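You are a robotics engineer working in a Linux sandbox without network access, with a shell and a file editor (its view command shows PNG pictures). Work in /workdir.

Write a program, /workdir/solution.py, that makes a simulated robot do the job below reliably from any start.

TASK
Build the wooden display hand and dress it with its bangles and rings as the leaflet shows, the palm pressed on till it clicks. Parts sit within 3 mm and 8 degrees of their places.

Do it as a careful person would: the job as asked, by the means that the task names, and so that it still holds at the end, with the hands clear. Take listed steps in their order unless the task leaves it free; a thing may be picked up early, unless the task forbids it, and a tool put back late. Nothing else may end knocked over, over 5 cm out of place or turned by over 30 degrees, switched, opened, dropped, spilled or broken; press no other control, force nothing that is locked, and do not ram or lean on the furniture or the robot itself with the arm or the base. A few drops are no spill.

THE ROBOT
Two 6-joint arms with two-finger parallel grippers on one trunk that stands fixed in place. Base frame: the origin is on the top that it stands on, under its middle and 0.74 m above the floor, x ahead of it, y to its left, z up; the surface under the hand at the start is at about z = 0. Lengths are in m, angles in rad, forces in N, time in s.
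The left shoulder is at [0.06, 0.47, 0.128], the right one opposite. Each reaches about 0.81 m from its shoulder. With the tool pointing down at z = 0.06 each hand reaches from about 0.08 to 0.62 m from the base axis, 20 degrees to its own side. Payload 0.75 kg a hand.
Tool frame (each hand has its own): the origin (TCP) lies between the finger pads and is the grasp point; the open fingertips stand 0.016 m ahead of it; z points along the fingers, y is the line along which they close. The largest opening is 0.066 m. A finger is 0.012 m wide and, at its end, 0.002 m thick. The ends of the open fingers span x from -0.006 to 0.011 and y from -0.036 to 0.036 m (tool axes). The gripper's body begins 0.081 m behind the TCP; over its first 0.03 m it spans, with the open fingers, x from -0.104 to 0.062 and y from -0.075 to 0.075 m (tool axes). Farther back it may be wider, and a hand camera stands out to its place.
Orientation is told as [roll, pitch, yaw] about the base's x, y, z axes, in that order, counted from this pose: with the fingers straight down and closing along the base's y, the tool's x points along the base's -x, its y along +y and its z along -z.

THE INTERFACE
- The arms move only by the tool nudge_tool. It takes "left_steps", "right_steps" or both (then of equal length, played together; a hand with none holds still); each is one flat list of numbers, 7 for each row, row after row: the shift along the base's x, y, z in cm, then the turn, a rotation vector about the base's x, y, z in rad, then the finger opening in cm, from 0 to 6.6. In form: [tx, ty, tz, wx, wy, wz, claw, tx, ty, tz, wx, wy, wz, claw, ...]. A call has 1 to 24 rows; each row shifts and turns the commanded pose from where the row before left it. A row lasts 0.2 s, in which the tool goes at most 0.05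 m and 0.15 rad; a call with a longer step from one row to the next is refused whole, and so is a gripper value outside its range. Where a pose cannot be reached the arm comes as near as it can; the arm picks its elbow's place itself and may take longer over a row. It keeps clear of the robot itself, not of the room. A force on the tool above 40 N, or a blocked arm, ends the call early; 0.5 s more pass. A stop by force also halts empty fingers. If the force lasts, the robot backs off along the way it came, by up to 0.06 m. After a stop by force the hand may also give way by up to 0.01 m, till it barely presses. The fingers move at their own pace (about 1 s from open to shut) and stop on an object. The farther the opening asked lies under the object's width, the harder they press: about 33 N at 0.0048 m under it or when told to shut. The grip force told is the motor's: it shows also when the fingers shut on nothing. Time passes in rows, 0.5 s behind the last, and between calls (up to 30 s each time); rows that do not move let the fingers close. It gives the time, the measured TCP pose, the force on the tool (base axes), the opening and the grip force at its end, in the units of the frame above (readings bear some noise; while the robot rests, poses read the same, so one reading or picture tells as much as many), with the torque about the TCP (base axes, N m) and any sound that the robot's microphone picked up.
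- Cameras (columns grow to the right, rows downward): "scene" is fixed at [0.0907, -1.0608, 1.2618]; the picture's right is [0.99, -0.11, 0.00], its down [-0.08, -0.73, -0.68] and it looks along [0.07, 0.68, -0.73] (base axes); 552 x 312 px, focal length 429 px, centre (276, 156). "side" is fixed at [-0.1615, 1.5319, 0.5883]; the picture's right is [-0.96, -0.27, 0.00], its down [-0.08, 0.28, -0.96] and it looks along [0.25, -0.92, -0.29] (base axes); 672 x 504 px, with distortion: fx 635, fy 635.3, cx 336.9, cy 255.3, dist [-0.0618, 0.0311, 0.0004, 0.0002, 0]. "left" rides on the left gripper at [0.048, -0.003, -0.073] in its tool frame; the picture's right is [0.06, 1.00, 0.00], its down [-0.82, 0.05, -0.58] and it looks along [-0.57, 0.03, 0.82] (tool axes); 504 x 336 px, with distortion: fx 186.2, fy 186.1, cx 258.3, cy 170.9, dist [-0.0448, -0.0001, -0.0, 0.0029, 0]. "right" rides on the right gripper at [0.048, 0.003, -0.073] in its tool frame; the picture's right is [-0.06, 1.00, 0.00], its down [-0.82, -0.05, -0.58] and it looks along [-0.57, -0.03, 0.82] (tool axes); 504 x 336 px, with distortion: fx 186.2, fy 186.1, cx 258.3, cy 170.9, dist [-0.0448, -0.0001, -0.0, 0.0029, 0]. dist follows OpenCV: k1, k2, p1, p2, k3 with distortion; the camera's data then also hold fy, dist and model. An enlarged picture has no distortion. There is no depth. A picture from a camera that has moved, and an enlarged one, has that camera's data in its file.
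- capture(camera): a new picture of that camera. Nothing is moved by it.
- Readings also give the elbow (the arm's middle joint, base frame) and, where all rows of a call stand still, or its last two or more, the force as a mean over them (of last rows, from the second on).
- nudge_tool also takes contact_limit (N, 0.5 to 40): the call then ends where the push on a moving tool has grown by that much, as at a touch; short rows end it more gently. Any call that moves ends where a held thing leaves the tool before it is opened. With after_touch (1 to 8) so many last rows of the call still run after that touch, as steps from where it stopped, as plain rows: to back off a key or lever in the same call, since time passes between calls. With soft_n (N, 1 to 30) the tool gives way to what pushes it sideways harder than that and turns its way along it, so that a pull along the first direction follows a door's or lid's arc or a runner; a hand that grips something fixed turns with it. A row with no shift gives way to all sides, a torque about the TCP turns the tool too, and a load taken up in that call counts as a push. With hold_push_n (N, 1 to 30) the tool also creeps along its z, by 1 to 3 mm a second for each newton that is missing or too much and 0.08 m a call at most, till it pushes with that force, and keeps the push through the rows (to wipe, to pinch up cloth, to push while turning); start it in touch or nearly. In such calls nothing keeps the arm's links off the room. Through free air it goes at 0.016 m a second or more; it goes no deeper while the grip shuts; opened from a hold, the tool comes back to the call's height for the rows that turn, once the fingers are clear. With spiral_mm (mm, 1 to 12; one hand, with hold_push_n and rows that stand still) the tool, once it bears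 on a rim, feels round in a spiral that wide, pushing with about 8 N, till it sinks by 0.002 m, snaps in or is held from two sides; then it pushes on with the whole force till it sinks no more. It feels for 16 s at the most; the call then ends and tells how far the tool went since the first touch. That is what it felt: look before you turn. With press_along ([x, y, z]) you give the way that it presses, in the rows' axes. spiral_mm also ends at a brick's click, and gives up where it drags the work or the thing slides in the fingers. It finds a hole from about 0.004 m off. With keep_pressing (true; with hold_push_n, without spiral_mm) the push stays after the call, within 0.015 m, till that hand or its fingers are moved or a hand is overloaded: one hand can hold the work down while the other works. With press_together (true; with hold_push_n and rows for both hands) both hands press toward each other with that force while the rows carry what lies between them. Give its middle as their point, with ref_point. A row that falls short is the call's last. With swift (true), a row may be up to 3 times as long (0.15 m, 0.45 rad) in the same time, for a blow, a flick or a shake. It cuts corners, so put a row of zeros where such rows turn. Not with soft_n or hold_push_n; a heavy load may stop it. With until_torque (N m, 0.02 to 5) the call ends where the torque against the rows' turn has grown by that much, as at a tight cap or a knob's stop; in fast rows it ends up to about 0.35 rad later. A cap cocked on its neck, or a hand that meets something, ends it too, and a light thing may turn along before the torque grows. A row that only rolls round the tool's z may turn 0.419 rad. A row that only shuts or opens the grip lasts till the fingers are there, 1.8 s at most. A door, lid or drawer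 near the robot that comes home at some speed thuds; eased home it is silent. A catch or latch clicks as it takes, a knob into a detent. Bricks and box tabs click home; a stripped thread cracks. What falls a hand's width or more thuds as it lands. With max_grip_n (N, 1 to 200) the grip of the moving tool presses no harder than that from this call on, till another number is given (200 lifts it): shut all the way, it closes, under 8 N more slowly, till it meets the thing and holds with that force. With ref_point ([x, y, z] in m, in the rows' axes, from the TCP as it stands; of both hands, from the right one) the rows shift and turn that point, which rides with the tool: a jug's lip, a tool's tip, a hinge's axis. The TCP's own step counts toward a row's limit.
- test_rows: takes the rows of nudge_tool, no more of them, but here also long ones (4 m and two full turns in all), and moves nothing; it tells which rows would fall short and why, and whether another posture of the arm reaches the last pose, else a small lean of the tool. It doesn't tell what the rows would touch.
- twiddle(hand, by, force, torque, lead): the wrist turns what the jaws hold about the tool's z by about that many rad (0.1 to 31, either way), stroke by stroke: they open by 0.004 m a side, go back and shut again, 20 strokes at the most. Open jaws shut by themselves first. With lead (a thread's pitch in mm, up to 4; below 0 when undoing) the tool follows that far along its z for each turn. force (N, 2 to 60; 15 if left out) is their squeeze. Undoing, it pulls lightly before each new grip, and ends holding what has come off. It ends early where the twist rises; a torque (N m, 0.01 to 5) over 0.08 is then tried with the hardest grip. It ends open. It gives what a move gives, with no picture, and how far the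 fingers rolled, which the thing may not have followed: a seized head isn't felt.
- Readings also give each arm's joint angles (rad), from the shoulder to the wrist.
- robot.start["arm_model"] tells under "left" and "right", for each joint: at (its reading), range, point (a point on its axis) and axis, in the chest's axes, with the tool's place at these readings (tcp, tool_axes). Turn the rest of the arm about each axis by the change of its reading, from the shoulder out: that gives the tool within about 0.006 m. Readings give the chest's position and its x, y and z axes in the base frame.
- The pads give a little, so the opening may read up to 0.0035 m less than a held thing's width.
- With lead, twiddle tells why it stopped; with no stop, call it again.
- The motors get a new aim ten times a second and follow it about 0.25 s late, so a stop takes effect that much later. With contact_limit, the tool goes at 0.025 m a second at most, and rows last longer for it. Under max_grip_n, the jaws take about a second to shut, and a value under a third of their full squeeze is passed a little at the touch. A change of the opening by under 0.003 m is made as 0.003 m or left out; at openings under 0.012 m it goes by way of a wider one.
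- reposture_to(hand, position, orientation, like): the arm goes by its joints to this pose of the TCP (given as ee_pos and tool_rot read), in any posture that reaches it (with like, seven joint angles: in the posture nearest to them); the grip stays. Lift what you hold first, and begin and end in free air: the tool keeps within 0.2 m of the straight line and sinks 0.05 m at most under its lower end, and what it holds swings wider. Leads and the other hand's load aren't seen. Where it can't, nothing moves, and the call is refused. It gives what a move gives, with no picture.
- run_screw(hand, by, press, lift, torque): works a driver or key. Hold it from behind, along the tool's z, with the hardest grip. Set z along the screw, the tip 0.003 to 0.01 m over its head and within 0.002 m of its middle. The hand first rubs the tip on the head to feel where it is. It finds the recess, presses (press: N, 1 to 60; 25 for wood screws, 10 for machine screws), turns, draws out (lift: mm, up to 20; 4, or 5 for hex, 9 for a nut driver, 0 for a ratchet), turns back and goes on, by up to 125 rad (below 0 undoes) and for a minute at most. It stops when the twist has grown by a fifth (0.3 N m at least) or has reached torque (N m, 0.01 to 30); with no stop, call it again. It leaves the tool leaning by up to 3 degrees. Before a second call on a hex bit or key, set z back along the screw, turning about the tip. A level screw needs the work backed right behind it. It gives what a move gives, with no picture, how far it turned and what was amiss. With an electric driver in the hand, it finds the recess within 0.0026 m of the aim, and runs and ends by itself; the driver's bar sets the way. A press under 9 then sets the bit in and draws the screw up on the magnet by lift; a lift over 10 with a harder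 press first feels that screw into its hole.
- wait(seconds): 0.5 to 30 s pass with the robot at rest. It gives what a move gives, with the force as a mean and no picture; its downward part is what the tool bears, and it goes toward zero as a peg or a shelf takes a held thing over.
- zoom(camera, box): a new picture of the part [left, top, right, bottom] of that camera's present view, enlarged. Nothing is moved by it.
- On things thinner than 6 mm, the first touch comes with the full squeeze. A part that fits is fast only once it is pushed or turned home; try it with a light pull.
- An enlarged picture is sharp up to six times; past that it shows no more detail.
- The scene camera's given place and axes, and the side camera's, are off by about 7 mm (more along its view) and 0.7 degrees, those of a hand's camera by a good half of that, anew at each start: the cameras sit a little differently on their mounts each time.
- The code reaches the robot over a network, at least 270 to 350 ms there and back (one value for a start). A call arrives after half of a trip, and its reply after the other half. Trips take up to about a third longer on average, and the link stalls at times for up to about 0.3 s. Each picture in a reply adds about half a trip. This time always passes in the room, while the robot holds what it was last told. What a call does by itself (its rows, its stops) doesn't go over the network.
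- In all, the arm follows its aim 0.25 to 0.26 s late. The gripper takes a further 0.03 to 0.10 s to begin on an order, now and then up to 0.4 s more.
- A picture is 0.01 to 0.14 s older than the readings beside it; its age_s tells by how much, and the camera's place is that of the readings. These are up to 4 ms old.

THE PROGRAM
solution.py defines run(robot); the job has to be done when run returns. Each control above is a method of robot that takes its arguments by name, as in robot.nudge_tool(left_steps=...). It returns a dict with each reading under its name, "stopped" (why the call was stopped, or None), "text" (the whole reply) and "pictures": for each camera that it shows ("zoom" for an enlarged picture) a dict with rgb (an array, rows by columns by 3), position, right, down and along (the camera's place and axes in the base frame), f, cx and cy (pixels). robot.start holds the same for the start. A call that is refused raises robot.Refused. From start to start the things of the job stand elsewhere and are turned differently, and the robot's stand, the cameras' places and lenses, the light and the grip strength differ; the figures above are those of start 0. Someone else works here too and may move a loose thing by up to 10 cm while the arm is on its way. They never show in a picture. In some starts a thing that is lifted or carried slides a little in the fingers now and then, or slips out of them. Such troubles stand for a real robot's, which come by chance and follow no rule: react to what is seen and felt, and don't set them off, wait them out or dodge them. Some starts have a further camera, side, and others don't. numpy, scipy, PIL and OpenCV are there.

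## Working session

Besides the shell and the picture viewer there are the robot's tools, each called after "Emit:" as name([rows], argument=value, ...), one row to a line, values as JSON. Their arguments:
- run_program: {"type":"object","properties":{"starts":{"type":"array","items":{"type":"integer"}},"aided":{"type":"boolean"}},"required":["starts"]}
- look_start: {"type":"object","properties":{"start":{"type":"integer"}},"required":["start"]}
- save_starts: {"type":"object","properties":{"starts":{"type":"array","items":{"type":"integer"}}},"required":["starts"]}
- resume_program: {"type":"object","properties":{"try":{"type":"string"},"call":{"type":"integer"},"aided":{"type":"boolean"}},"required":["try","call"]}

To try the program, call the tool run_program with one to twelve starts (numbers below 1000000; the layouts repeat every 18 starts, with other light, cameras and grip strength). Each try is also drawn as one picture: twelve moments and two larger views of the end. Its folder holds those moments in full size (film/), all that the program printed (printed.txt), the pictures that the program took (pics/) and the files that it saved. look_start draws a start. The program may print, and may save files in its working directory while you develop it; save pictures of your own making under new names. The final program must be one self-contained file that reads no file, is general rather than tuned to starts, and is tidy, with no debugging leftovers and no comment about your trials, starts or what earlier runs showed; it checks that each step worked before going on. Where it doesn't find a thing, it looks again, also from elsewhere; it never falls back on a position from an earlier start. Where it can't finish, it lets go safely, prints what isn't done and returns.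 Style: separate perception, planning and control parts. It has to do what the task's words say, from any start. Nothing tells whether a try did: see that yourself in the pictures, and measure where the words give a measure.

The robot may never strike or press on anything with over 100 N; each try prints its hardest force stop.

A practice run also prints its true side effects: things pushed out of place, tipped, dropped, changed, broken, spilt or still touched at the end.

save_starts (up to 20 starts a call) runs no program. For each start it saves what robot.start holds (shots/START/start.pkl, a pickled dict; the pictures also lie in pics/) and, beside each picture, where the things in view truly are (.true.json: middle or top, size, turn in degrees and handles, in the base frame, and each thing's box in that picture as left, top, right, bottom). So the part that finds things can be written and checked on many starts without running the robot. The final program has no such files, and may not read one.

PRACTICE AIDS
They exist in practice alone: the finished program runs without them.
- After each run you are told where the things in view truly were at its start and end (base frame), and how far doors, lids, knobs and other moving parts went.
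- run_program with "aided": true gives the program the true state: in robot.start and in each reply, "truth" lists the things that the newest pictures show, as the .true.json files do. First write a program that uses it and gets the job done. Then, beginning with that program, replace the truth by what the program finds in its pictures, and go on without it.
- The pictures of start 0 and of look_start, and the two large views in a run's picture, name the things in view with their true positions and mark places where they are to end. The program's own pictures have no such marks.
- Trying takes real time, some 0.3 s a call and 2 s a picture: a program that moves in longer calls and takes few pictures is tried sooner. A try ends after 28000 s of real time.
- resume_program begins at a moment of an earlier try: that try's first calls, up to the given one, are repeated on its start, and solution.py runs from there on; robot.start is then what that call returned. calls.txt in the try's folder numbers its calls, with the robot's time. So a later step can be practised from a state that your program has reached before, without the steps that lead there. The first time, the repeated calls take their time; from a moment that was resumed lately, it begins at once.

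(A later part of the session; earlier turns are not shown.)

```bash
cd /workdir && cat src/40_pictures.py src/50_belief.py
```

```text
# ======================================================================================
# Perception: pictures and outlines
# ======================================================================================

CONTRAST = np.array([[0.33, 0.33, 0.33], [1.1, -1.1, 0], [0.55, 0.55, -1.1]], np.float32)


def camera_pose(data):
    axes = np.c_[data["right"], data["down"], data["along"]]
    return pose(data["position"], Rotation.from_matrix(axes).as_matrix())


class Picture:
    """A picture without distortion."""

    def __init__(self, data, camera):
        self.camera = camera
        self.f = data["f"]
        self.centre = np.array([data["cx"], data["cy"]]) - 0.5
        self.rgb = np.ascontiguousarray(data["rgb"])
        self.size = np.array(self.rgb.shape[1::-1])
        if "dist" in data:
            lens = [np.array([[self.f, 0, self.centre[0]], [0, fy, self.centre[1]], [0, 0, 1]])
                    for fy in (data["fy"], self.f)]
            self.rgb = cv2.undistort(self.rgb, lens[0], np.array(data["dist"], float), None, lens[1])
        self.tones = cv2.GaussianBlur(self.rgb.astype(np.float32), (0, 0), 0.7) @ CONTRAST.T
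        self._ridges = None

    def project(self, points):
        return points[..., :2] / np.maximum(points[..., 2:], MM) * self.f + self.centre

    def rays(self, pixels):
        return (np.asarray(pixels) - self.centre) / self.f

    def holds(self, pixels, border=3):
        return ((pixels >= border) & (pixels <= self.size - 1 - border)).all(-1)

    def across(self, image, pixels, normals, offsets):
        """Image values along short lines through the pixels."""
        grid = (pixels[:, None] + normals[:, None] * np.asarray(offsets)[None, :, None]).astype(np.float32)
        return cv2.remap(image, grid[..., 0], grid[..., 1], cv2.INTER_LINEAR, borderMode=cv2.BORDER_REPLICATE)

    def steps(self, pixels, normals, reach, keep=4):
        """Offsets and strengths of the strongest colour steps along each normal."""
        offsets = np.arange(-reach - 2, reach + 3.0)
        along = normals[:, ::-1] * (1.2, -1.2)
        tones = sum(self.across(self.tones, pixels + k * along, normals, offsets) for k in (-1, 0, 1)) / 3
        slope = norm(tones[:, 2:] - tones[:, :-2])
        left, mid, right = slope[:, :-2], slope[:, 1:-1], slope[:, 2:]
        strength = np.where((mid > left) & (mid >= right), mid / (tones[:, 2:-2, 0] + 60), 0)
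        where = offsets[2:-2] + np.clip((right - left) / np.maximum(4 * mid - 2 * left - 2 * right, 1e-6), -0.5, 0.5)
        best = np.argsort(-strength, 1)[:, :keep]
        return np.take_along_axis(where, best, 1), np.take_along_axis(strength, best, 1)

    def ridges(self):
        """For eight directions, how clearly an edge runs across that direction at each pixel."""
        if self._ridges is None:
            gx, gy = (cv2.Sobel(self.tones, -1, a, 1 - a, scale=0.25) / (self.tones[..., :1] + 60) for a in (1, 0))
            xx, xy, yy = (gx * gx).sum(2), (gx * gy).sum(2), (gy * gy).sum(2)
            power = xx + yy + 1e-9
            clear = np.minimum(np.sqrt(power) / 0.16, 1)
            self._ridges = []
            for a in np.arange(8, dtype=np.float32) * np.float32(np.pi / 4):
                ridge = clear * np.maximum(((xx - yy) * np.cos(a) + 2 * xy * np.sin(a)) / power, 0) ** 2
                self._ridges.append(cv2.GaussianBlur(ridge, (0, 0), 1.2) - 0.6 * cv2.blur(ridge, (15, 15)))
        return self._ridges

    def match(self, pixels, normals, reach):
        """How well an outline fits at each shift within reach."""
        kinds = np.round(np.arctan2(normals[:, 1], normals[:, 0]) / (np.pi / 8)).astype(int) % 8
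        ridges = [np.pad(ridge, reach) for ridge in self.ridges()]
        score = np.zeros((2 * reach + 1,) * 2, np.float32)
        for (x, y), kind in zip(np.round(pixels).astype(int), kinds):
            score += ridges[kind][y:y + 2 * reach + 1, x:x + 2 * reach + 1]
        return score / max(len(pixels), 1)


class Outline:
    """The edges of a shape that a picture should show, given all that may hide them."""

    def __init__(self, picture, shape, placed, others=(), spacing=4.0):
        self.picture = picture
        self.points, self.along, rim = shape.edges(inverse(placed)[:3, 3], spacing / picture.f)
        seen, pixels, normals = self.at(placed)
        beside = picture.rays(pixels + 0.4 * normals)
        show = shape.depth(placed, beside) > seen[:, 2] - 1.5 * MM
        whole = max(show.sum(), 1)
        show &= picture.holds(pixels) & (seen[:, 2] > 0.02)
        for other, where in others:
            middle = apply(where, other.middle)
            near = show & (norm(np.cross(unit(seen), middle)) < other.radius)
            if near.any():
                show[near] = other.depth(where, beside[near]) > seen[near, 2] - 1.5 * MM
        self.points, self.along, self.rim = self.points[show], self.along[show], rim[show]
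        self.share = show.sum() / whole

    def __len__(self):
        return len(self.points)

    def at(self, placed):
        """The points in the camera's frame, their pixels and their outward normals."""
        seen, along = apply(placed, self.points), self.along @ placed[:3, :3].T
        tangent = unit(along[:, :2] * seen[:, 2:] - seen[:, :2] * along[:, 2:])
        return seen, self.picture.project(seen), tangent[:, ::-1] * (-1, 1)

    def slopes(self, placed, seen, normals):
        """Pixels moved along the normals by a twist of the shape in its own frame."""
        g = np.c_[normals, -(normals * seen[:, :2]).sum(1) / seen[:, 2]] * (self.picture.f / seen[:, 2:])
        g = g @ placed[:3, :3]
        return np.c_[g, np.cross(self.points, g)]


class Fit:
    """A shape laid on a picture's edges, starting from an expected pose and its covariance."""

    def __init__(self, picture, shape, expected, cov, others=()):
        self.picture, self.shape, self.others = picture, shape, others
        self.expected, self.cov = expected, cov + np.eye(6) * 1e-10
        self.twist, self.placed = np.zeros(6), expected
        self.support = self.share = 0.0
        self.scale = picture.f / max(apply(expected, shape.middle)[2], 0.03)
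        self.spacing = float(np.clip(shape.radius * self.scale / 22, 1.5, 6))
        if self.trace() and self.shift() and all(self.refine(reach) for reach in self.reaches()):
            self.judge()

    def trace(self):
        self.outline = Outline(self.picture, self.shape, self.placed, self.others, self.spacing)
        self.share = self.outline.share
        return len(self.outline) >= 12

    def solve(self, slopes, offsets, weights, blur):
        """One Gauss-Newton step. Neighbouring points err alike, and all edges may lie a little wide."""
        weights = weights * min(1, 25 / len(weights)) / (blur ** 2 + (0.12 * MM * self.scale) ** 2)
        weighted = slopes * weights[:, None]
        wide, total = weighted.sum(0), weights.sum() + 1 / 0.35 ** 2
        self.information = weighted.T @ slopes - np.outer(wide, wide) / total
        pull = weighted.T @ offsets - wide * (weights @ offsets) / total
        twist = self.cov @ np.linalg.solve(np.eye(6) + self.information @ self.cov,
                                           pull + self.information @ self.twist)
        self.pull = pull - self.information @ (twist - self.twist)
        self.twist, self.placed = twist, self.expected @ twist_pose(twist)

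    def shift(self):
        """Slide the whole outline to where it fits best."""
        seen, pixels, normals = self.outline.at(self.placed)
        sway = np.array([self.outline.slopes(self.placed, seen, np.tile(axis, (len(seen), 1))).mean(0)
                         for axis in np.eye(2)])
        spread = sway @ self.cov @ sway.T + np.eye(2)
        reach = int(min(4 * np.sqrt(spread.diagonal().max()) + 2, 90))
        grid = np.stack(np.meshgrid(*[np.arange(-reach, reach + 1)] * 2), -1)
        score = cv2.GaussianBlur(self.picture.match(pixels, normals, reach), (0, 0), 1 + reach / 40)
        score *= 1 / (1 + 0.04 * (grid @ np.linalg.inv(spread) * grid).sum(-1))
        best = grid.reshape(-1, 2)[score.argmax()]
        self.solve(self.outline.slopes(self.placed, seen, normals), normals @ best, np.ones(len(seen)), 3.0)
        return True

    def reaches(self):
        """Ever shorter search lengths, from as far as the outline's points may still be off."""
        seen, _, normals = self.outline.at(self.placed)
        slopes = self.outline.slopes(self.placed, seen, normals)
        left = self.cov @ np.linalg.inv(np.eye(6) + self.information @ self.cov)
        off = np.percentile(np.sqrt(np.abs((slopes @ left * slopes).sum(1))), 80)
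        return [reach for reach in (36, 22, 13) if reach < 2.5 * off] + [8, 4, 3]

    def refine(self, reach):
        if not self.trace():
            return False
        _, start, normals = self.outline.at(self.placed)
        offsets, strength = self.picture.steps(start, normals, reach)
        for width in np.geomspace(reach / 1.5, reach / 3.5, 4):
            seen, pixels, _ = self.outline.at(self.placed)
            gaps = offsets - ((pixels - start) * normals).sum(1)[:, None]
            odds = np.minimum(strength / 0.15, 1) ** 2 * np.exp(-0.5 * (gaps / width) ** 2)
            self.weights = odds.sum(1) / (odds.sum(1) + 0.12)
            self.solve(self.outline.slopes(self.placed, seen, normals),
                       (odds * gaps).sum(1) / (odds.sum(1) + 1e-12), self.weights, width / 2)
        return True

    def judge(self):
        """Support is the share of the silhouette that lies on edges; surprise is in standard deviations."""
        rim = self.outline.rim
        self.support = float((self.weights[rim] > 0.4).mean()) if rim.any() else 0.0
        self.surprise = float(np.sqrt(self.twist @ np.linalg.solve(self.cov, self.twist)))


# ======================================================================================
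# Perception: what is believed about the arms, the cameras and the things
# ======================================================================================


def spread(shift, turn):
    """Standard deviations of a twist, from mm and degrees (one value, or one for each axis)."""
    return np.r_[np.broadcast_to(shift, 3) * MM, np.broadcast_to(turn, 3) * DEG]


def adjoint(T):
    R = T[:3, :3]
    return np.block([[R, np.cross(T[:3, 3], R.T).T], [np.zeros((3, 3)), R]])


class Belief:
    """A Kalman filter over the joints' errors and a tree of poses that hangs on the table and the hands."""

    OFFSET = np.array([1, 1, 1, 3, 3, 2]) * DEG
    GIVE = np.array([0, 2, 3, 15, 15, 0]) * 1e-3
    SLACK = np.array([2, 2.5, 3, 6, 6, 4]) * 1e-3

    def __init__(self, arms):
        self.arms = arms
        self.cov = np.zeros((0, 0))
        self.spans, self.parents, self.locals = {}, {}, {}
        self.errors = {side: np.zeros(18) for side in arms}
        self.joints = {side: arm.joints for side, arm in arms.items()}
        for side in arms:
            self.grow(side, np.r_[self.OFFSET, self.GIVE, self.SLACK])

    def __contains__(self, name):
        return name in self.locals

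    def grow(self, name, deviations):
        n = len(self.cov)
        self.spans[name] = span = slice(n, n + len(deviations))
        self.cov = np.pad(self.cov, (0, len(deviations)))
        self.cov[span, span] = np.diag(deviations ** 2)

    def things(self):
        return [name for name in self.locals if name in KIT]

    def root(self, name):
        """The hand that a thing hangs on, or None."""
        while name in self.locals:
            name = self.parents[name]
        return name

    def put(self, name, parent, local, deviations, pivot=None):
        """Believe a pose afresh. The deviations are along the parent's axes."""
        if name not in self.spans:
            self.grow(name, np.zeros(6))
        self.cov[self.spans[name]] = 0
        self.cov[:, self.spans[name]] = 0
        self.parents[name], self.locals[name] = parent, local
        self.loosen(name, deviations, pivot)

    def loosen(self, name, deviations, pivot=None):
        """The thing may have moved this much, turning about a point of its parent."""
        local, span = self.locals[name], self.spans[name]
        A = adjoint(inverse(local) @ pose(local[:3, 3] if pivot is None else pivot))
        self.cov[span, span] += A @ np.diag(deviations ** 2) @ A.T

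    def hang(self, name, parent, deviations, pivot=None):
        self.put(name, parent, self.between(parent, name), deviations, pivot)

    def forget(self, name):
        self.locals.pop(name, None)

    def error_map(self, side, joints):
        """Joint errors are an offset, a bend under the arm's weight and slack that changes with the posture."""
        return np.hstack([np.eye(6), np.diag(self.arms[side].kin.burden(joints)), np.eye(6)])

    def joint_error(self, side, joints):
        return self.error_map(side, joints) @ self.errors[side]

    def true_joints(self, side):
        joints = self.arms[side].joints
        return joints + self.joint_error(side, joints)

    def pose(self, name):
        if name is None:
            return np.eye(4)
        if name in self.arms:
            return self.arms[name].kin.forward(self.true_joints(name))
        return self.pose(self.parents[name]) @ self.locals[name]

    def between(self, a, b):
        return inverse(self.pose(a)) @ self.pose(b)

    def middle(self, name):
        return apply(self.pose(name), KIT[name].shape.middle)

    def motion(self, name):
        """How each unknown moves a frame, as a twist in the base frame."""
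        J = np.zeros((6, len(self.cov)))
        while name in self.locals:
            J[:, self.spans[name]] = adjoint(self.pose(name))
            name = self.parents[name]
        if name is not None:
            _, points, axes = self.arms[name].kin.chain(self.true_joints(name))
            J[:, self.spans[name]] = np.c_[np.cross(points, axes), axes].T @ self.error_map(name, self.arms[name].joints)
        return J

    def relative(self, a, b):
        return adjoint(inverse(self.pose(b))) @ (self.motion(b) - self.motion(a))

    def doubt(self, a, b):
        """Covariance of b's pose as seen from a, in b's frame."""
        J = self.relative(a, b)
        return J @ self.cov @ J.T

    def age(self):
        """Let the slack change by as much as the arms have moved."""
        for side, arm in self.arms.items():
            moved = np.abs(arm.joints - self.joints[side]).max()
            self.joints[side] = arm.joints
            keep = np.exp(-moved / 0.6)
            span = slice(self.spans[side].stop - 6, self.spans[side].stop)
            self.errors[side] = self.errors[side] * np.r_[np.ones(12), np.full(6, keep)]
            self.cov[span] *= keep
            self.cov[:, span] *= keep
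            self.cov[span, span] += np.diag((1 - keep ** 2) * self.SLACK ** 2 + 0.4e-3 ** 2)

    def absorb(self, name, fit):
        """Take in what a fit tells about a thing's pose in a camera."""
        camera, change = fit.picture.camera, np.zeros(len(self.cov))
        errors, locals_ = dict(self.errors), dict(self.locals)
        for _ in range(2):
            J = self.relative(camera, name)
            gap = pose_twist(inverse(self.between(camera, name)) @ fit.placed) + J @ change
            gain = self.cov @ J.T @ np.linalg.inv(np.eye(6) + fit.information @ J @ self.cov @ J.T)
            change = gain @ (fit.pull + fit.information @ gap)
            self.errors = {k: v + change[self.spans[k]] for k, v in errors.items()}
            self.locals = {k: v @ twist_pose(change[self.spans[k]]) for k, v in locals_.items()}
        self.cov = self.cov - gain @ fit.information @ J @ self.cov
        self.cov = (self.cov + self.cov.T) / 2
```

```bash
cd /workdir && cat src/55_eyes.py src/60_room.py src/65_plans.py
```

```text
class Eyes:
    """Takes pictures and keeps the belief in step with them."""

    def __init__(self, robot, arms, belief):
        self.robot, self.arms, self.belief = robot, arms, belief
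        self.lenses, self.mounts = {}, {}
        for side, arm in arms.items():
            data = robot.start["pictures"][side]
            self.lenses[side] = data
            self.mounts[side] = inverse(arm.pose) @ camera_pose(data)
            belief.put(side + " camera", side, self.mounts[side], spread(3.5, 0.35))
            belief.put(side + " jaws", side, np.eye(4), spread(0.2, 0.1))

    def picture(self, side, points=None, margin=0.02):
        """A picture of a hand's camera, enlarged around the points if any are given."""
        lens = self.lenses[side]
        if points is None:
            data = self.robot.capture(camera=side)["pictures"][side]
        else:
            size = np.array(lens["rgb"].shape[1::-1], float)
            seen = apply(inverse(self.belief.pose(side + " camera")), points)
            depth = np.maximum(seen[:, 2:], 0.03)
            rays = np.clip(seen[:, :2] / depth, -2, 2)
            pixels = rays * (1 + lens["dist"][0] * norm(rays)[:, None] ** 2) * lens["f"] + (lens["cx"], lens["cy"])
            pad = margin * lens["f"] / depth
            low, high = np.maximum((pixels - pad).min(0), 0), np.minimum((pixels + pad).max(0), size)
            half = size * np.clip(((high - low) / size).max(), 1 / 5, 0.95) / 2
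            middle = np.clip((low + high) / 2, half, size - half)
            box = [round(float(x), 1) for x in (*(middle - half), *(middle + half))]
            data = self.robot.zoom(camera=side, box=box)["pictures"]["zoom"]
        self.arms[side].stand_at(camera_pose(data) @ inverse(self.mounts[side]))
        self.belief.age()
        return Picture(data, side + " camera")

    def in_view(self, camera, but=()):
        """All shapes that may hide something, with their poses in the camera."""
        view = inverse(self.belief.pose(camera))
        shapes = [(KIT[name].shape, view @ self.belief.pose(name)) for name in self.belief.things() if name not in but]
        for side, arm in self.arms.items():
            hand = view @ self.belief.pose(side)
            shapes.append((jaws_shape(arm.opening, (72, 65, 52, 0)), hand))
            if camera != side + " camera":
                shapes.append((GRIPPER_BODY, hand))
        return shapes

    def fit(self, picture, name):
        camera = picture.camera
        return Fit(picture, KIT[name].shape, self.belief.between(camera, name), self.belief.doubt(camera, name),
                   self.in_view(camera, [name]))

    def confirm(self, picture, name, least=0.55):
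        """Whether the picture shows the thing about where it is believed; if so the belief is sharpened."""
        fit = self.fit(picture, name)
        seen = fit.support >= least and fit.share >= 0.15 and fit.surprise < 7
        if seen:
            self.belief.absorb(name, fit)
        return seen

    def look(self, side, names, also=(), margin=0.02):
        """Frame the named things and return those of them, and of the others, that were seen."""
        points = np.vstack([apply(self.belief.pose(name), KIT[name].skin) for name in names])
        picture = self.picture(side, points, margin)
        return {name for name in (*also, *names) if name in self.belief and self.confirm(picture, name)}

    def find_jaws(self, picture, side):
        """Learn how a camera stands to a hand from the jaws in its view."""
        name, camera = side + " jaws", picture.camera
        fit = Fit(picture, jaws_shape(self.arms[side].opening, (42, 0)), self.belief.between(camera, name),
                  self.belief.doubt(camera, name))
        if fit.support > 0.88:
            self.belief.absorb(name, fit)
        return fit.support > 0.88


# ======================================================================================
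# Planning: free space, paths and viewpoints
# ======================================================================================

OPEN = 0.066
BODY_BALLS = np.array([*[(x, y, -88, 17) for x in (-9, 7) for y in range(-63, 64, 21)],
                       (30, 0, -89, 12), (47, 0, -85, 16), (-12, 0, -120, 34), (-8, 0, -155, 34), (-58, 0, -122, 22),
                       *[(x, y, z, 22) for x, z in ((-80, -121), (-99, -112)) for y in (-10, 10)]]) * MM
JAW_BACKS = (0.7, 5, 10, 16, 24, 34, 46, 60, 76)
NIMBLE = np.r_[np.repeat(np.interp(JAW_BACKS, (10, 76), (4, 1.5)), 8), np.ones(len(BODY_BALLS))]


def hand_balls(opening):
    """Balls (x, y, z, radius) that fill the jaws and the gripper's body, in the tool's frame."""
    balls = []
    for back in JAW_BACKS:
        low, high, inner, thick = jaw_section(min(back, 65))
        for x in np.linspace(low + thick / 4, high - thick / 4, 4):
            balls += [(x, side * (opening / MM / 2 + inner + thick / 2), JAW_TIP - back, thick / 2) for side in (1, -1)]
    return np.vstack([np.array(balls) * MM, BODY_BALLS])


def moved_balls(T, balls):
    return np.c_[apply(T, balls[:, :3]), balls[:, 3]]


def arm_balls(points):
    """Balls along the upper arm, then along the forearm."""
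    return np.vstack([np.c_[np.linspace(points[1], points[2], 8), np.full(8, 0.048)],
                      np.c_[np.linspace(points[2], points[3], 9)[1:], np.full(8, 0.036)]])


def ball_gaps(a, b):
    return (cdist(a[:, :3], b[:, :3]) - b[:, 3]).min(1) - a[:, 3]


def other_side(side):
    return "left" if side == "right" else "right"


class Room:
    """What one arm has to keep clear of, as believed now."""

    def __init__(self, belief, side, opening=None, ignore=(), alone=False, reserved=()):
        self.kin = belief.arms[side].kin
        self.hand = hand_balls(belief.arms[side].opening if opening is None else opening)
        self.load = np.zeros((0, 4))
        placed = [(np.eye(4), solid) for solid in self.furniture(belief)]
        for name in belief.things():
            if name in ignore:
                continue
            if belief.root(name) == side:
                skin = apply(belief.between(side, name), KIT[name].skin)
                self.load = np.vstack([self.load, np.c_[skin, np.zeros(len(skin))]])
            else:
                placed += [(belief.pose(name), solid) for solid in KIT[name].solids]
        views = np.array([inverse(T @ solid.local) for T, solid in placed])
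        self.turns, self.shifts = views[:, :3, :3].reshape(-1, 3).T, views[:, :3, 3]
        self.sizes = np.array([solid.sizes for _, solid in placed])
        self.balls = np.c_[np.linspace((0, 0, 0.06), (-0.17, 0, 0.55), 18), np.full(18, 0.032)]
        self.balls = np.vstack([self.balls, (-0.12, 0, 0.63, 0.08)])
        mate = belief.arms[other_side(side)]
        for joints in [] if alone else [belief.true_joints(mate.side), *reserved]:
            T, points, _ = mate.kin.chain(joints)
            balls = np.vstack([moved_balls(T, hand_balls(mate.opening))[::3], arm_balls(points)])
            self.balls = np.vstack([self.balls, np.c_[balls[:, :3], np.minimum(balls[:, 3] * 1.6, balls[:, 3] + 0.012)]])

    @staticmethod
    def furniture(belief):
        """The robot's own stands and the screen behind the table; until found, wherever the leaflet may be."""
        solids = [drum(48, 0, 75)]
        for arm in belief.arms.values():
            x, y, _ = arm.kin.shoulder / MM
            solids += [drum(110, 0, 22, at=pose((x, y, 0))), drum(72, 0, 95, at=pose((x, y, 0))),
                       Solid(75, 60, 0, 70, at=pose((x - 130, y, 0)))]
        if "leaflet" in belief:
            back = max(belief.pose("leaflet")[0, 3] / MM + 105, 660)
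            return solids + [Solid(50, 900, 0, 480, at=pose((back + 50, 0, 0)))]
        return solids + [Solid(50, 900, 0, 480, at=pose((710, 0, 0))), Solid(100, 450, 0, 270, at=pose((610, 250, 0)))]

    def distances(self, points):
        p = np.abs((points @ self.turns).reshape(len(points), -1, 3) + self.shifts) - self.sizes[:, :3]
        flat = np.hypot(*np.maximum(p[..., :2], 0).T).T + np.minimum(p[..., :2].max(2), 0) - self.sizes[:, 3]
        flat = np.maximum(flat, -flat - self.sizes[:, 4])
        return (np.hypot(np.maximum(flat, 0), np.maximum(p[..., 2], 0))
                + np.minimum(np.maximum(flat, p[..., 2]), 0)).min(1)

    def gaps(self, balls):
        solids = np.minimum(self.distances(balls[:, :3]), balls[:, 2]) - balls[:, 3]
        return np.minimum(solids, ball_gaps(balls, self.balls))

    def clearance(self, joints, working=False):
        """Least distance of the arm, its hand and its load from anything. At work the jaws need less room."""
        T, points, _ = self.kin.chain(joints)
        hand, links = moved_balls(T, self.hand if working else np.vstack([self.hand, self.load])), arm_balls(points)
        gaps = self.gaps(np.vstack([hand, links[4:]]))
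        if working:
            gaps[:len(hand)] = (gaps[:len(hand)] + 1.5 * MM) * NIMBLE
        return min(gaps.min(), ball_gaps(hand, links[:-3]).min() + 0.005)

    def passes(self, a, b, room):
        n = int(np.abs((b - a) * (0.6, 0.6, 0.45, 0.2, 0.25, 0.12)).sum() / 0.02) + 2
        order = sorted(range(1, n), key=lambda i: -(i & -i))
        return all(self.clearance(a + (b - a) * i / n) >= room for i in order)

    def path(self, start, goal):
        """Joint waypoints from start to goal, or None."""
        room = min(0.028, self.clearance(start) - 0.002, self.clearance(goal) - 0.002)
        if self.passes(start, goal, room):
            return [start, goal]
        chance = np.random.default_rng(0)
        trees = [[[start]], [[goal]]]
        for attempt in range(400):
            own, far = trees[attempt % 2], trees[1 - attempt % 2]
            if attempt < 8:
                branch = own[0]
                via = self.kin.solve(shifted(self.kin.forward(branch[-1]), UP * 0.05 * (1 + attempt // 2)))
            else:
                branch = own[chance.integers(len(own))]
                via = branch[-1] + (far[0][0] - branch[-1]) * chance.uniform(0, 0.7, 6) + chance.normal(0, 0.25, 6)
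            via = np.clip(via, self.kin.low, self.kin.high)
            if self.clearance(via) < 0.03 or not self.passes(branch[-1], via, room if len(branch) == 1 else 0.025):
                continue
            own.append(branch + [via])
            for end in sorted(far, key=lambda b: np.abs(b[-1] - via).max() + len(b))[:3]:
                if self.passes(via, end[-1], room if len(end) == 1 else 0.025):
                    route = own[-1] + end[::-1]
                    return route[::-1] if attempt % 2 else route
        return None

    def sees(self, eye, target, short=0.035):
        """Whether the line of sight is free until shortly before the target."""
        line = np.linspace(eye, target + unit(eye - target) * short, 24)
        return self.gaps(np.c_[line, np.full(24, 0.003)]).min() > 0

    def viewpoint(self, start, mount, target, cost, distances=(0.17, 0.22, 0.28, 0.36), short=0.035):
        """Joints from which the hand's camera sees a target; cost rates the direction toward the camera."""
        options = []
        base = heading(target - self.kin.shoulder)
        for azimuth in base + np.arange(-180, 180, 15) * DEG:
            for slant in np.arange(5, 86, 10) * DEG:
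                sight = tool_axes(azimuth, slant)
                rating = cost(-sight[:, 2])
                if not np.isfinite(rating):
                    continue
                for roll in (0, np.pi / 2, -np.pi / 2, 0.9 * np.pi, -0.9 * np.pi):
                    R = sight @ rz(roll) @ ry(17 * DEG)
                    for distance in distances:
                        eye = target - sight[:, 2] * distance
                        joints = self.kin.solve(pose(eye - R @ mount[:3, 3], R))
                        if self.kin.margin(joints) > 0.08:
                            options.append((rating + 4 * distance + 0.2 * np.abs(joints - start).max(), joints, eye))
        for _, joints, eye in sorted(options, key=lambda option: option[0]):
            if self.clearance(joints) > 0.03 and self.sees(eye, target, short):
                return joints
        return None


# ======================================================================================
# Planning: grasps, seats and the place of the foot
# ======================================================================================

TIP = np.array([JAW_X, 0, JAW_TIP]) * MM
STAND_OFF = pose((0, 0, -0.055))
TURNS = [pose((0, 0, 0), rz(a)) for a in np.arange(0, 360, 15) * DEG]


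def in_metres(T):
    return pose(T[:3, 3] * MM, T[:3, :3])


class Grasp:
    """The tool's pose in a part's frame, with the opening before (mm), the part's width (mm) and the squeeze (N)."""

    def __init__(self, point, axes, beyond, opening, width, squeeze, merit=0.0):
        self.pose = pose(np.array(point) * MM, axes) @ pose(UP * beyond * MM - TIP)
        self.opening, self.width, self.squeeze, self.merit = opening * MM, width * MM, squeeze, merit


def grasps(name):
    """The ways to hold a part; a round part may be turned freely in each."""
    def tilted(tilts, best):
        return [(tool_axes(0, t * DEG), abs(np.sin(t * DEG)), -abs(t - best) / 60) for t in tilts]

    if name == "foot":
        return [Grasp((0, 0, 70), rz(a) @ axes, 4, 30, 5, 200, merit)
                for a in (0, np.pi) for axes, _, merit in tilted((0, 12, 25, 40), 0)]
    if name == "wrist":
        return [Grasp((0, 0, 42), axes, 6 * lean, 66, 56.5, 200, merit)
                for axes, lean, merit in tilted((-15, 0, 15, 30, 45, 60, 70), 20)]
    if name == "palm":
        socket = SOCKETS["thumb"]
        return [Grasp(apply(socket, (-1, 0, -4.5)), socket[:3, :3] @ rz(lean * DEG) @ rx((90 + tilt) * DEG) @ rz(roll),
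                      5.5, 29, 23.6, 200, 0.1 * roll - abs(lean - 19) / 30 - abs(tilt - 10) / 60)
                for lean in (13, 19, 25) for tilt in (0, 10, 20) for roll in (np.pi / 2, -np.pi / 2)]
    if name in BANGLES:
        return [Grasp((0, y, 5.5 + 3 * lean), axes, 0, 22, 4.8, 200, merit)
                for y in (32.1, -32.1) for axes, lean, merit in tilted((-15, 0, 15, 30, 45), 10)]
    if name in DIGITS:
        radius, length, _ = DIGITS[name]
        return [Grasp((0, 0, 0.55 * length), axes, 4.5, 2 * radius + 14, 1.92 * radius, 200, merit)
                for axes, _, merit in tilted((0, 15, 30, 45, 60, 75), 30)]
    return [Grasp((0, 0, 1.8 + 4 * lean), axes, 0, 33, 22.6, 18, merit)
            for axes, lean, merit in tilted((0, 10, 20, 30, 40), 20)]


class Seat:
    """A part's place on its bearer. Heights above it, in mm: where the two first meet, and where to let go."""

    def __init__(self, bearer, place, entry, release=0.0, nose=0.0):
        self.bearer, self.pose = bearer, in_metres(place)
        self.entry, self.release, self.nose = entry * MM, release * MM, UP * nose * MM

    def lifted(self, height):
        return self.pose @ pose(UP * height)


SEATS = {"wrist": Seat("foot", pose(UP * FOOT_TOP), ROD_TOP - FOOT_TOP),
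         **{name: Seat("wrist", pose(UP * BANGLE_TOP * i), WRIST_TOP - BANGLE_TOP * i, 58 - BANGLE_TOP * i)
            for i, name in enumerate(BANGLES)},
         "palm": Seat("foot", pose(UP * (FOOT_TOP + WRIST_TOP)), ROD_TOP - FOOT_TOP - WRIST_TOP),
         **{name: Seat("palm", SOCKETS[name], PEG, nose=-PEG) for name in DIGITS},
         **{name: Seat(finger, pose(UP * RING_TOP * i), DIGITS[finger][1] - RING_TOP * i, 6)
            for name, finger, i in RINGS}}
HOVER = 0.03


def turns(name):
    return TURNS[:1] if name in ("palm", "foot") else TURNS


def ease(kin, poses):
    """How well the joints follow a run of tool poses; minus infinity if they cannot."""
    joints = np.array([kin.solve(T) for T in poses])
    margin = min(kin.margin(q) for q in joints)
    if margin < 0.04 or np.abs(np.diff(joints, axis=0)).max(initial=0) > 1:
        return -np.inf
    return 1.5 * np.sqrt(min(margin, 0.45) / 0.45) - np.abs(joints[0]) @ (0, 0, 0, 0.15, 0, 0.06)


def best_of(room, options):
    """Of (merit, tool poses, choice), the rating and the choice that the arm manages best."""
    rated = [(merit + ease(room.kin, poses), poses, choice) for merit, poses, choice in options]
    best = (-np.inf, None)
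    for rating, poses, choice in sorted(rated, key=lambda option: -option[0]):
        if rating <= best[0]:
            break
        clear = min(room.clearance(room.kin.solve(T), True) for T in poses)
        rating -= 1.5 * max(1 - clear / 0.025, 0)
        if clear > 0.006 and rating > best[0]:
            best = (rating, choice)
    return best


class Planner:
    """Chooses the hand, the grasp and the way onto the seat."""

    def __init__(self, belief):
        self.belief = belief

    def seat_poses(self, name, hold, bearer=None):
        """Tool poses over the seat, at the release and drawn back, for a tool pose in the part's frame."""
        seat = SEATS[name]
        bearer = self.belief.pose(seat.bearer) if bearer is None else bearer
        over, down = (bearer @ seat.lifted(height) @ hold for height in (seat.entry + HOVER, seat.release))
        return [over, down, down @ STAND_OFF]

    def seating(self, side, name, hold, width):
        """Rating and turn of a held part on its seat."""
        room = Room(self.belief, side, width + 0.004, [name, "wrist"] if name in BANGLES else [name], True)
        return best_of(room, [(0, self.seat_poses(name, turn @ hold), turn) for turn in turns(name)])

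    def picking(self, side, name, grasp):
        """Rating and tool pose, in the part's frame, for taking it from where it is."""
        options = []
        for turn in turns(name):
            T = self.belief.pose(name) @ turn @ grasp.pose
            options.append((grasp.merit, [T @ STAND_OFF, T, shifted(T, UP * 0.05)], turn @ grasp.pose))
        return best_of(Room(self.belief, side, grasp.opening, [name], True), options)

    def fetching(self, name):
        """Side, grasp and tool pose in the part's frame that serve best for both taking and seating."""
        best, choice = -np.inf, None
        for side in self.belief.arms:
            for grasp in grasps(name):
                rating, hold = self.picking(side, name, grasp)
                if rating + 1.5 > best:
                    rating += self.seating(side, name, grasp.pose, grasp.width)[0]
                    if rating > best:
                        best, choice = rating, (side, grasp, hold)
        return choice

    def pressing(self, name, point):
        """Side and tool pose, in the part's frame, that set the shut fingertips on a point of it."""
        choices = []
        for side in self.belief.arms:
            options = []
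            for tilt in (0, 12, 24, 36):
                for turn in TURNS:
                    hold = pose(point, turn[:3, :3] @ tool_axes(0, tilt * DEG)) @ pose(-TIP)
                    poses = [self.belief.pose(name) @ shifted(hold, UP * h) for h in (0.04, 0.004)]
                    options.append((-tilt / 60, poses, (side, hold)))
            choices.append(best_of(Room(self.belief, side, 0.0, [name], True), options))
        return max(choices, key=lambda choice: choice[0])[1]

    def foot_way(self, start, goal, n=8):
        step = step_between(start, goal)
        return [stepped(start, step * share) for share in np.linspace(0, 1, n + 1)]

    def foot_merit(self, foot):
        """How well the arms could set the palm and a ring on a foot that stands like this."""
        total = 0
        palm = foot @ SEATS["palm"].pose
        for name, bearer, ways in (("palm", foot, TURNS[:1]),
                                   ("gold ring", palm @ SEATS["index"].pose, [TURNS[i] for i in (-1, 0, 1, 11, 12, 13)])):
            near = min(self.belief.arms.values(), key=lambda arm: norm(arm.kin.shoulder - self.belief.middle(name)))
            total += max(ease(near.kin, self.seat_poses(name, turn @ grasp.pose, bearer)) + grasp.merit
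                         for grasp in grasps(name) if grasp.merit > -0.18 for turn in ways)
        return total

    def foot_place(self):
        """Where the foot serves best, of the places that it can be slid to."""
        start = self.belief.pose("foot")
        room = Room(self.belief, "left", None, ["foot"], True)
        rim = oval(66, 66, 15, 24) * MM
        gap = lambda T: room.distances(apply(T, rim)).min()
        best, place = self.foot_merit(start) + 0.25, start
        spots = [start[:3, 3], *[(x, y, 0) for x in np.arange(0.17, 0.36, 0.03) for y in np.arange(-0.09, 0.1, 0.03)]]
        for spot in spots:
            way = [gap(T) for T in self.foot_way(start, pose(spot, start[:3, :3]), 16)]
            if min(way) < min(way[0], 0.025) - 0.002:
                continue
            for turn in TURNS:
                goal = pose(spot, turn[:3, :3])
                step = step_between(start, goal)
                merit = self.foot_merit(goal) - 1.5 * norm(step[:3]) - 0.05 * norm(step[3:]) - 5 * max(0.22 - spot[0], 0)
                if merit > best:
                    best, place = merit, goal
        return place

    def foot_stroke(self, goal):
        """Side, grasp and the foot's poses for the stroke that gets it farthest toward its place."""
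        way = self.foot_way(self.belief.pose("foot"), goal)
        choices = []
        for side in self.belief.arms:
            options = []
            for grasp in grasps("foot"):
                for n in range(2, len(way) + 1):
                    poses = [T @ grasp.pose for T in way[:n]]
                    options.append((grasp.merit + 0.4 * n, [poses[0] @ STAND_OFF, *poses, poses[-1] @ STAND_OFF],
                                    (side, grasp, way[1:n])))
            choices.append(best_of(Room(self.belief, side, 0.03, ["foot"], True), options))
        return max(choices, key=lambda choice: choice[0])[1]
```

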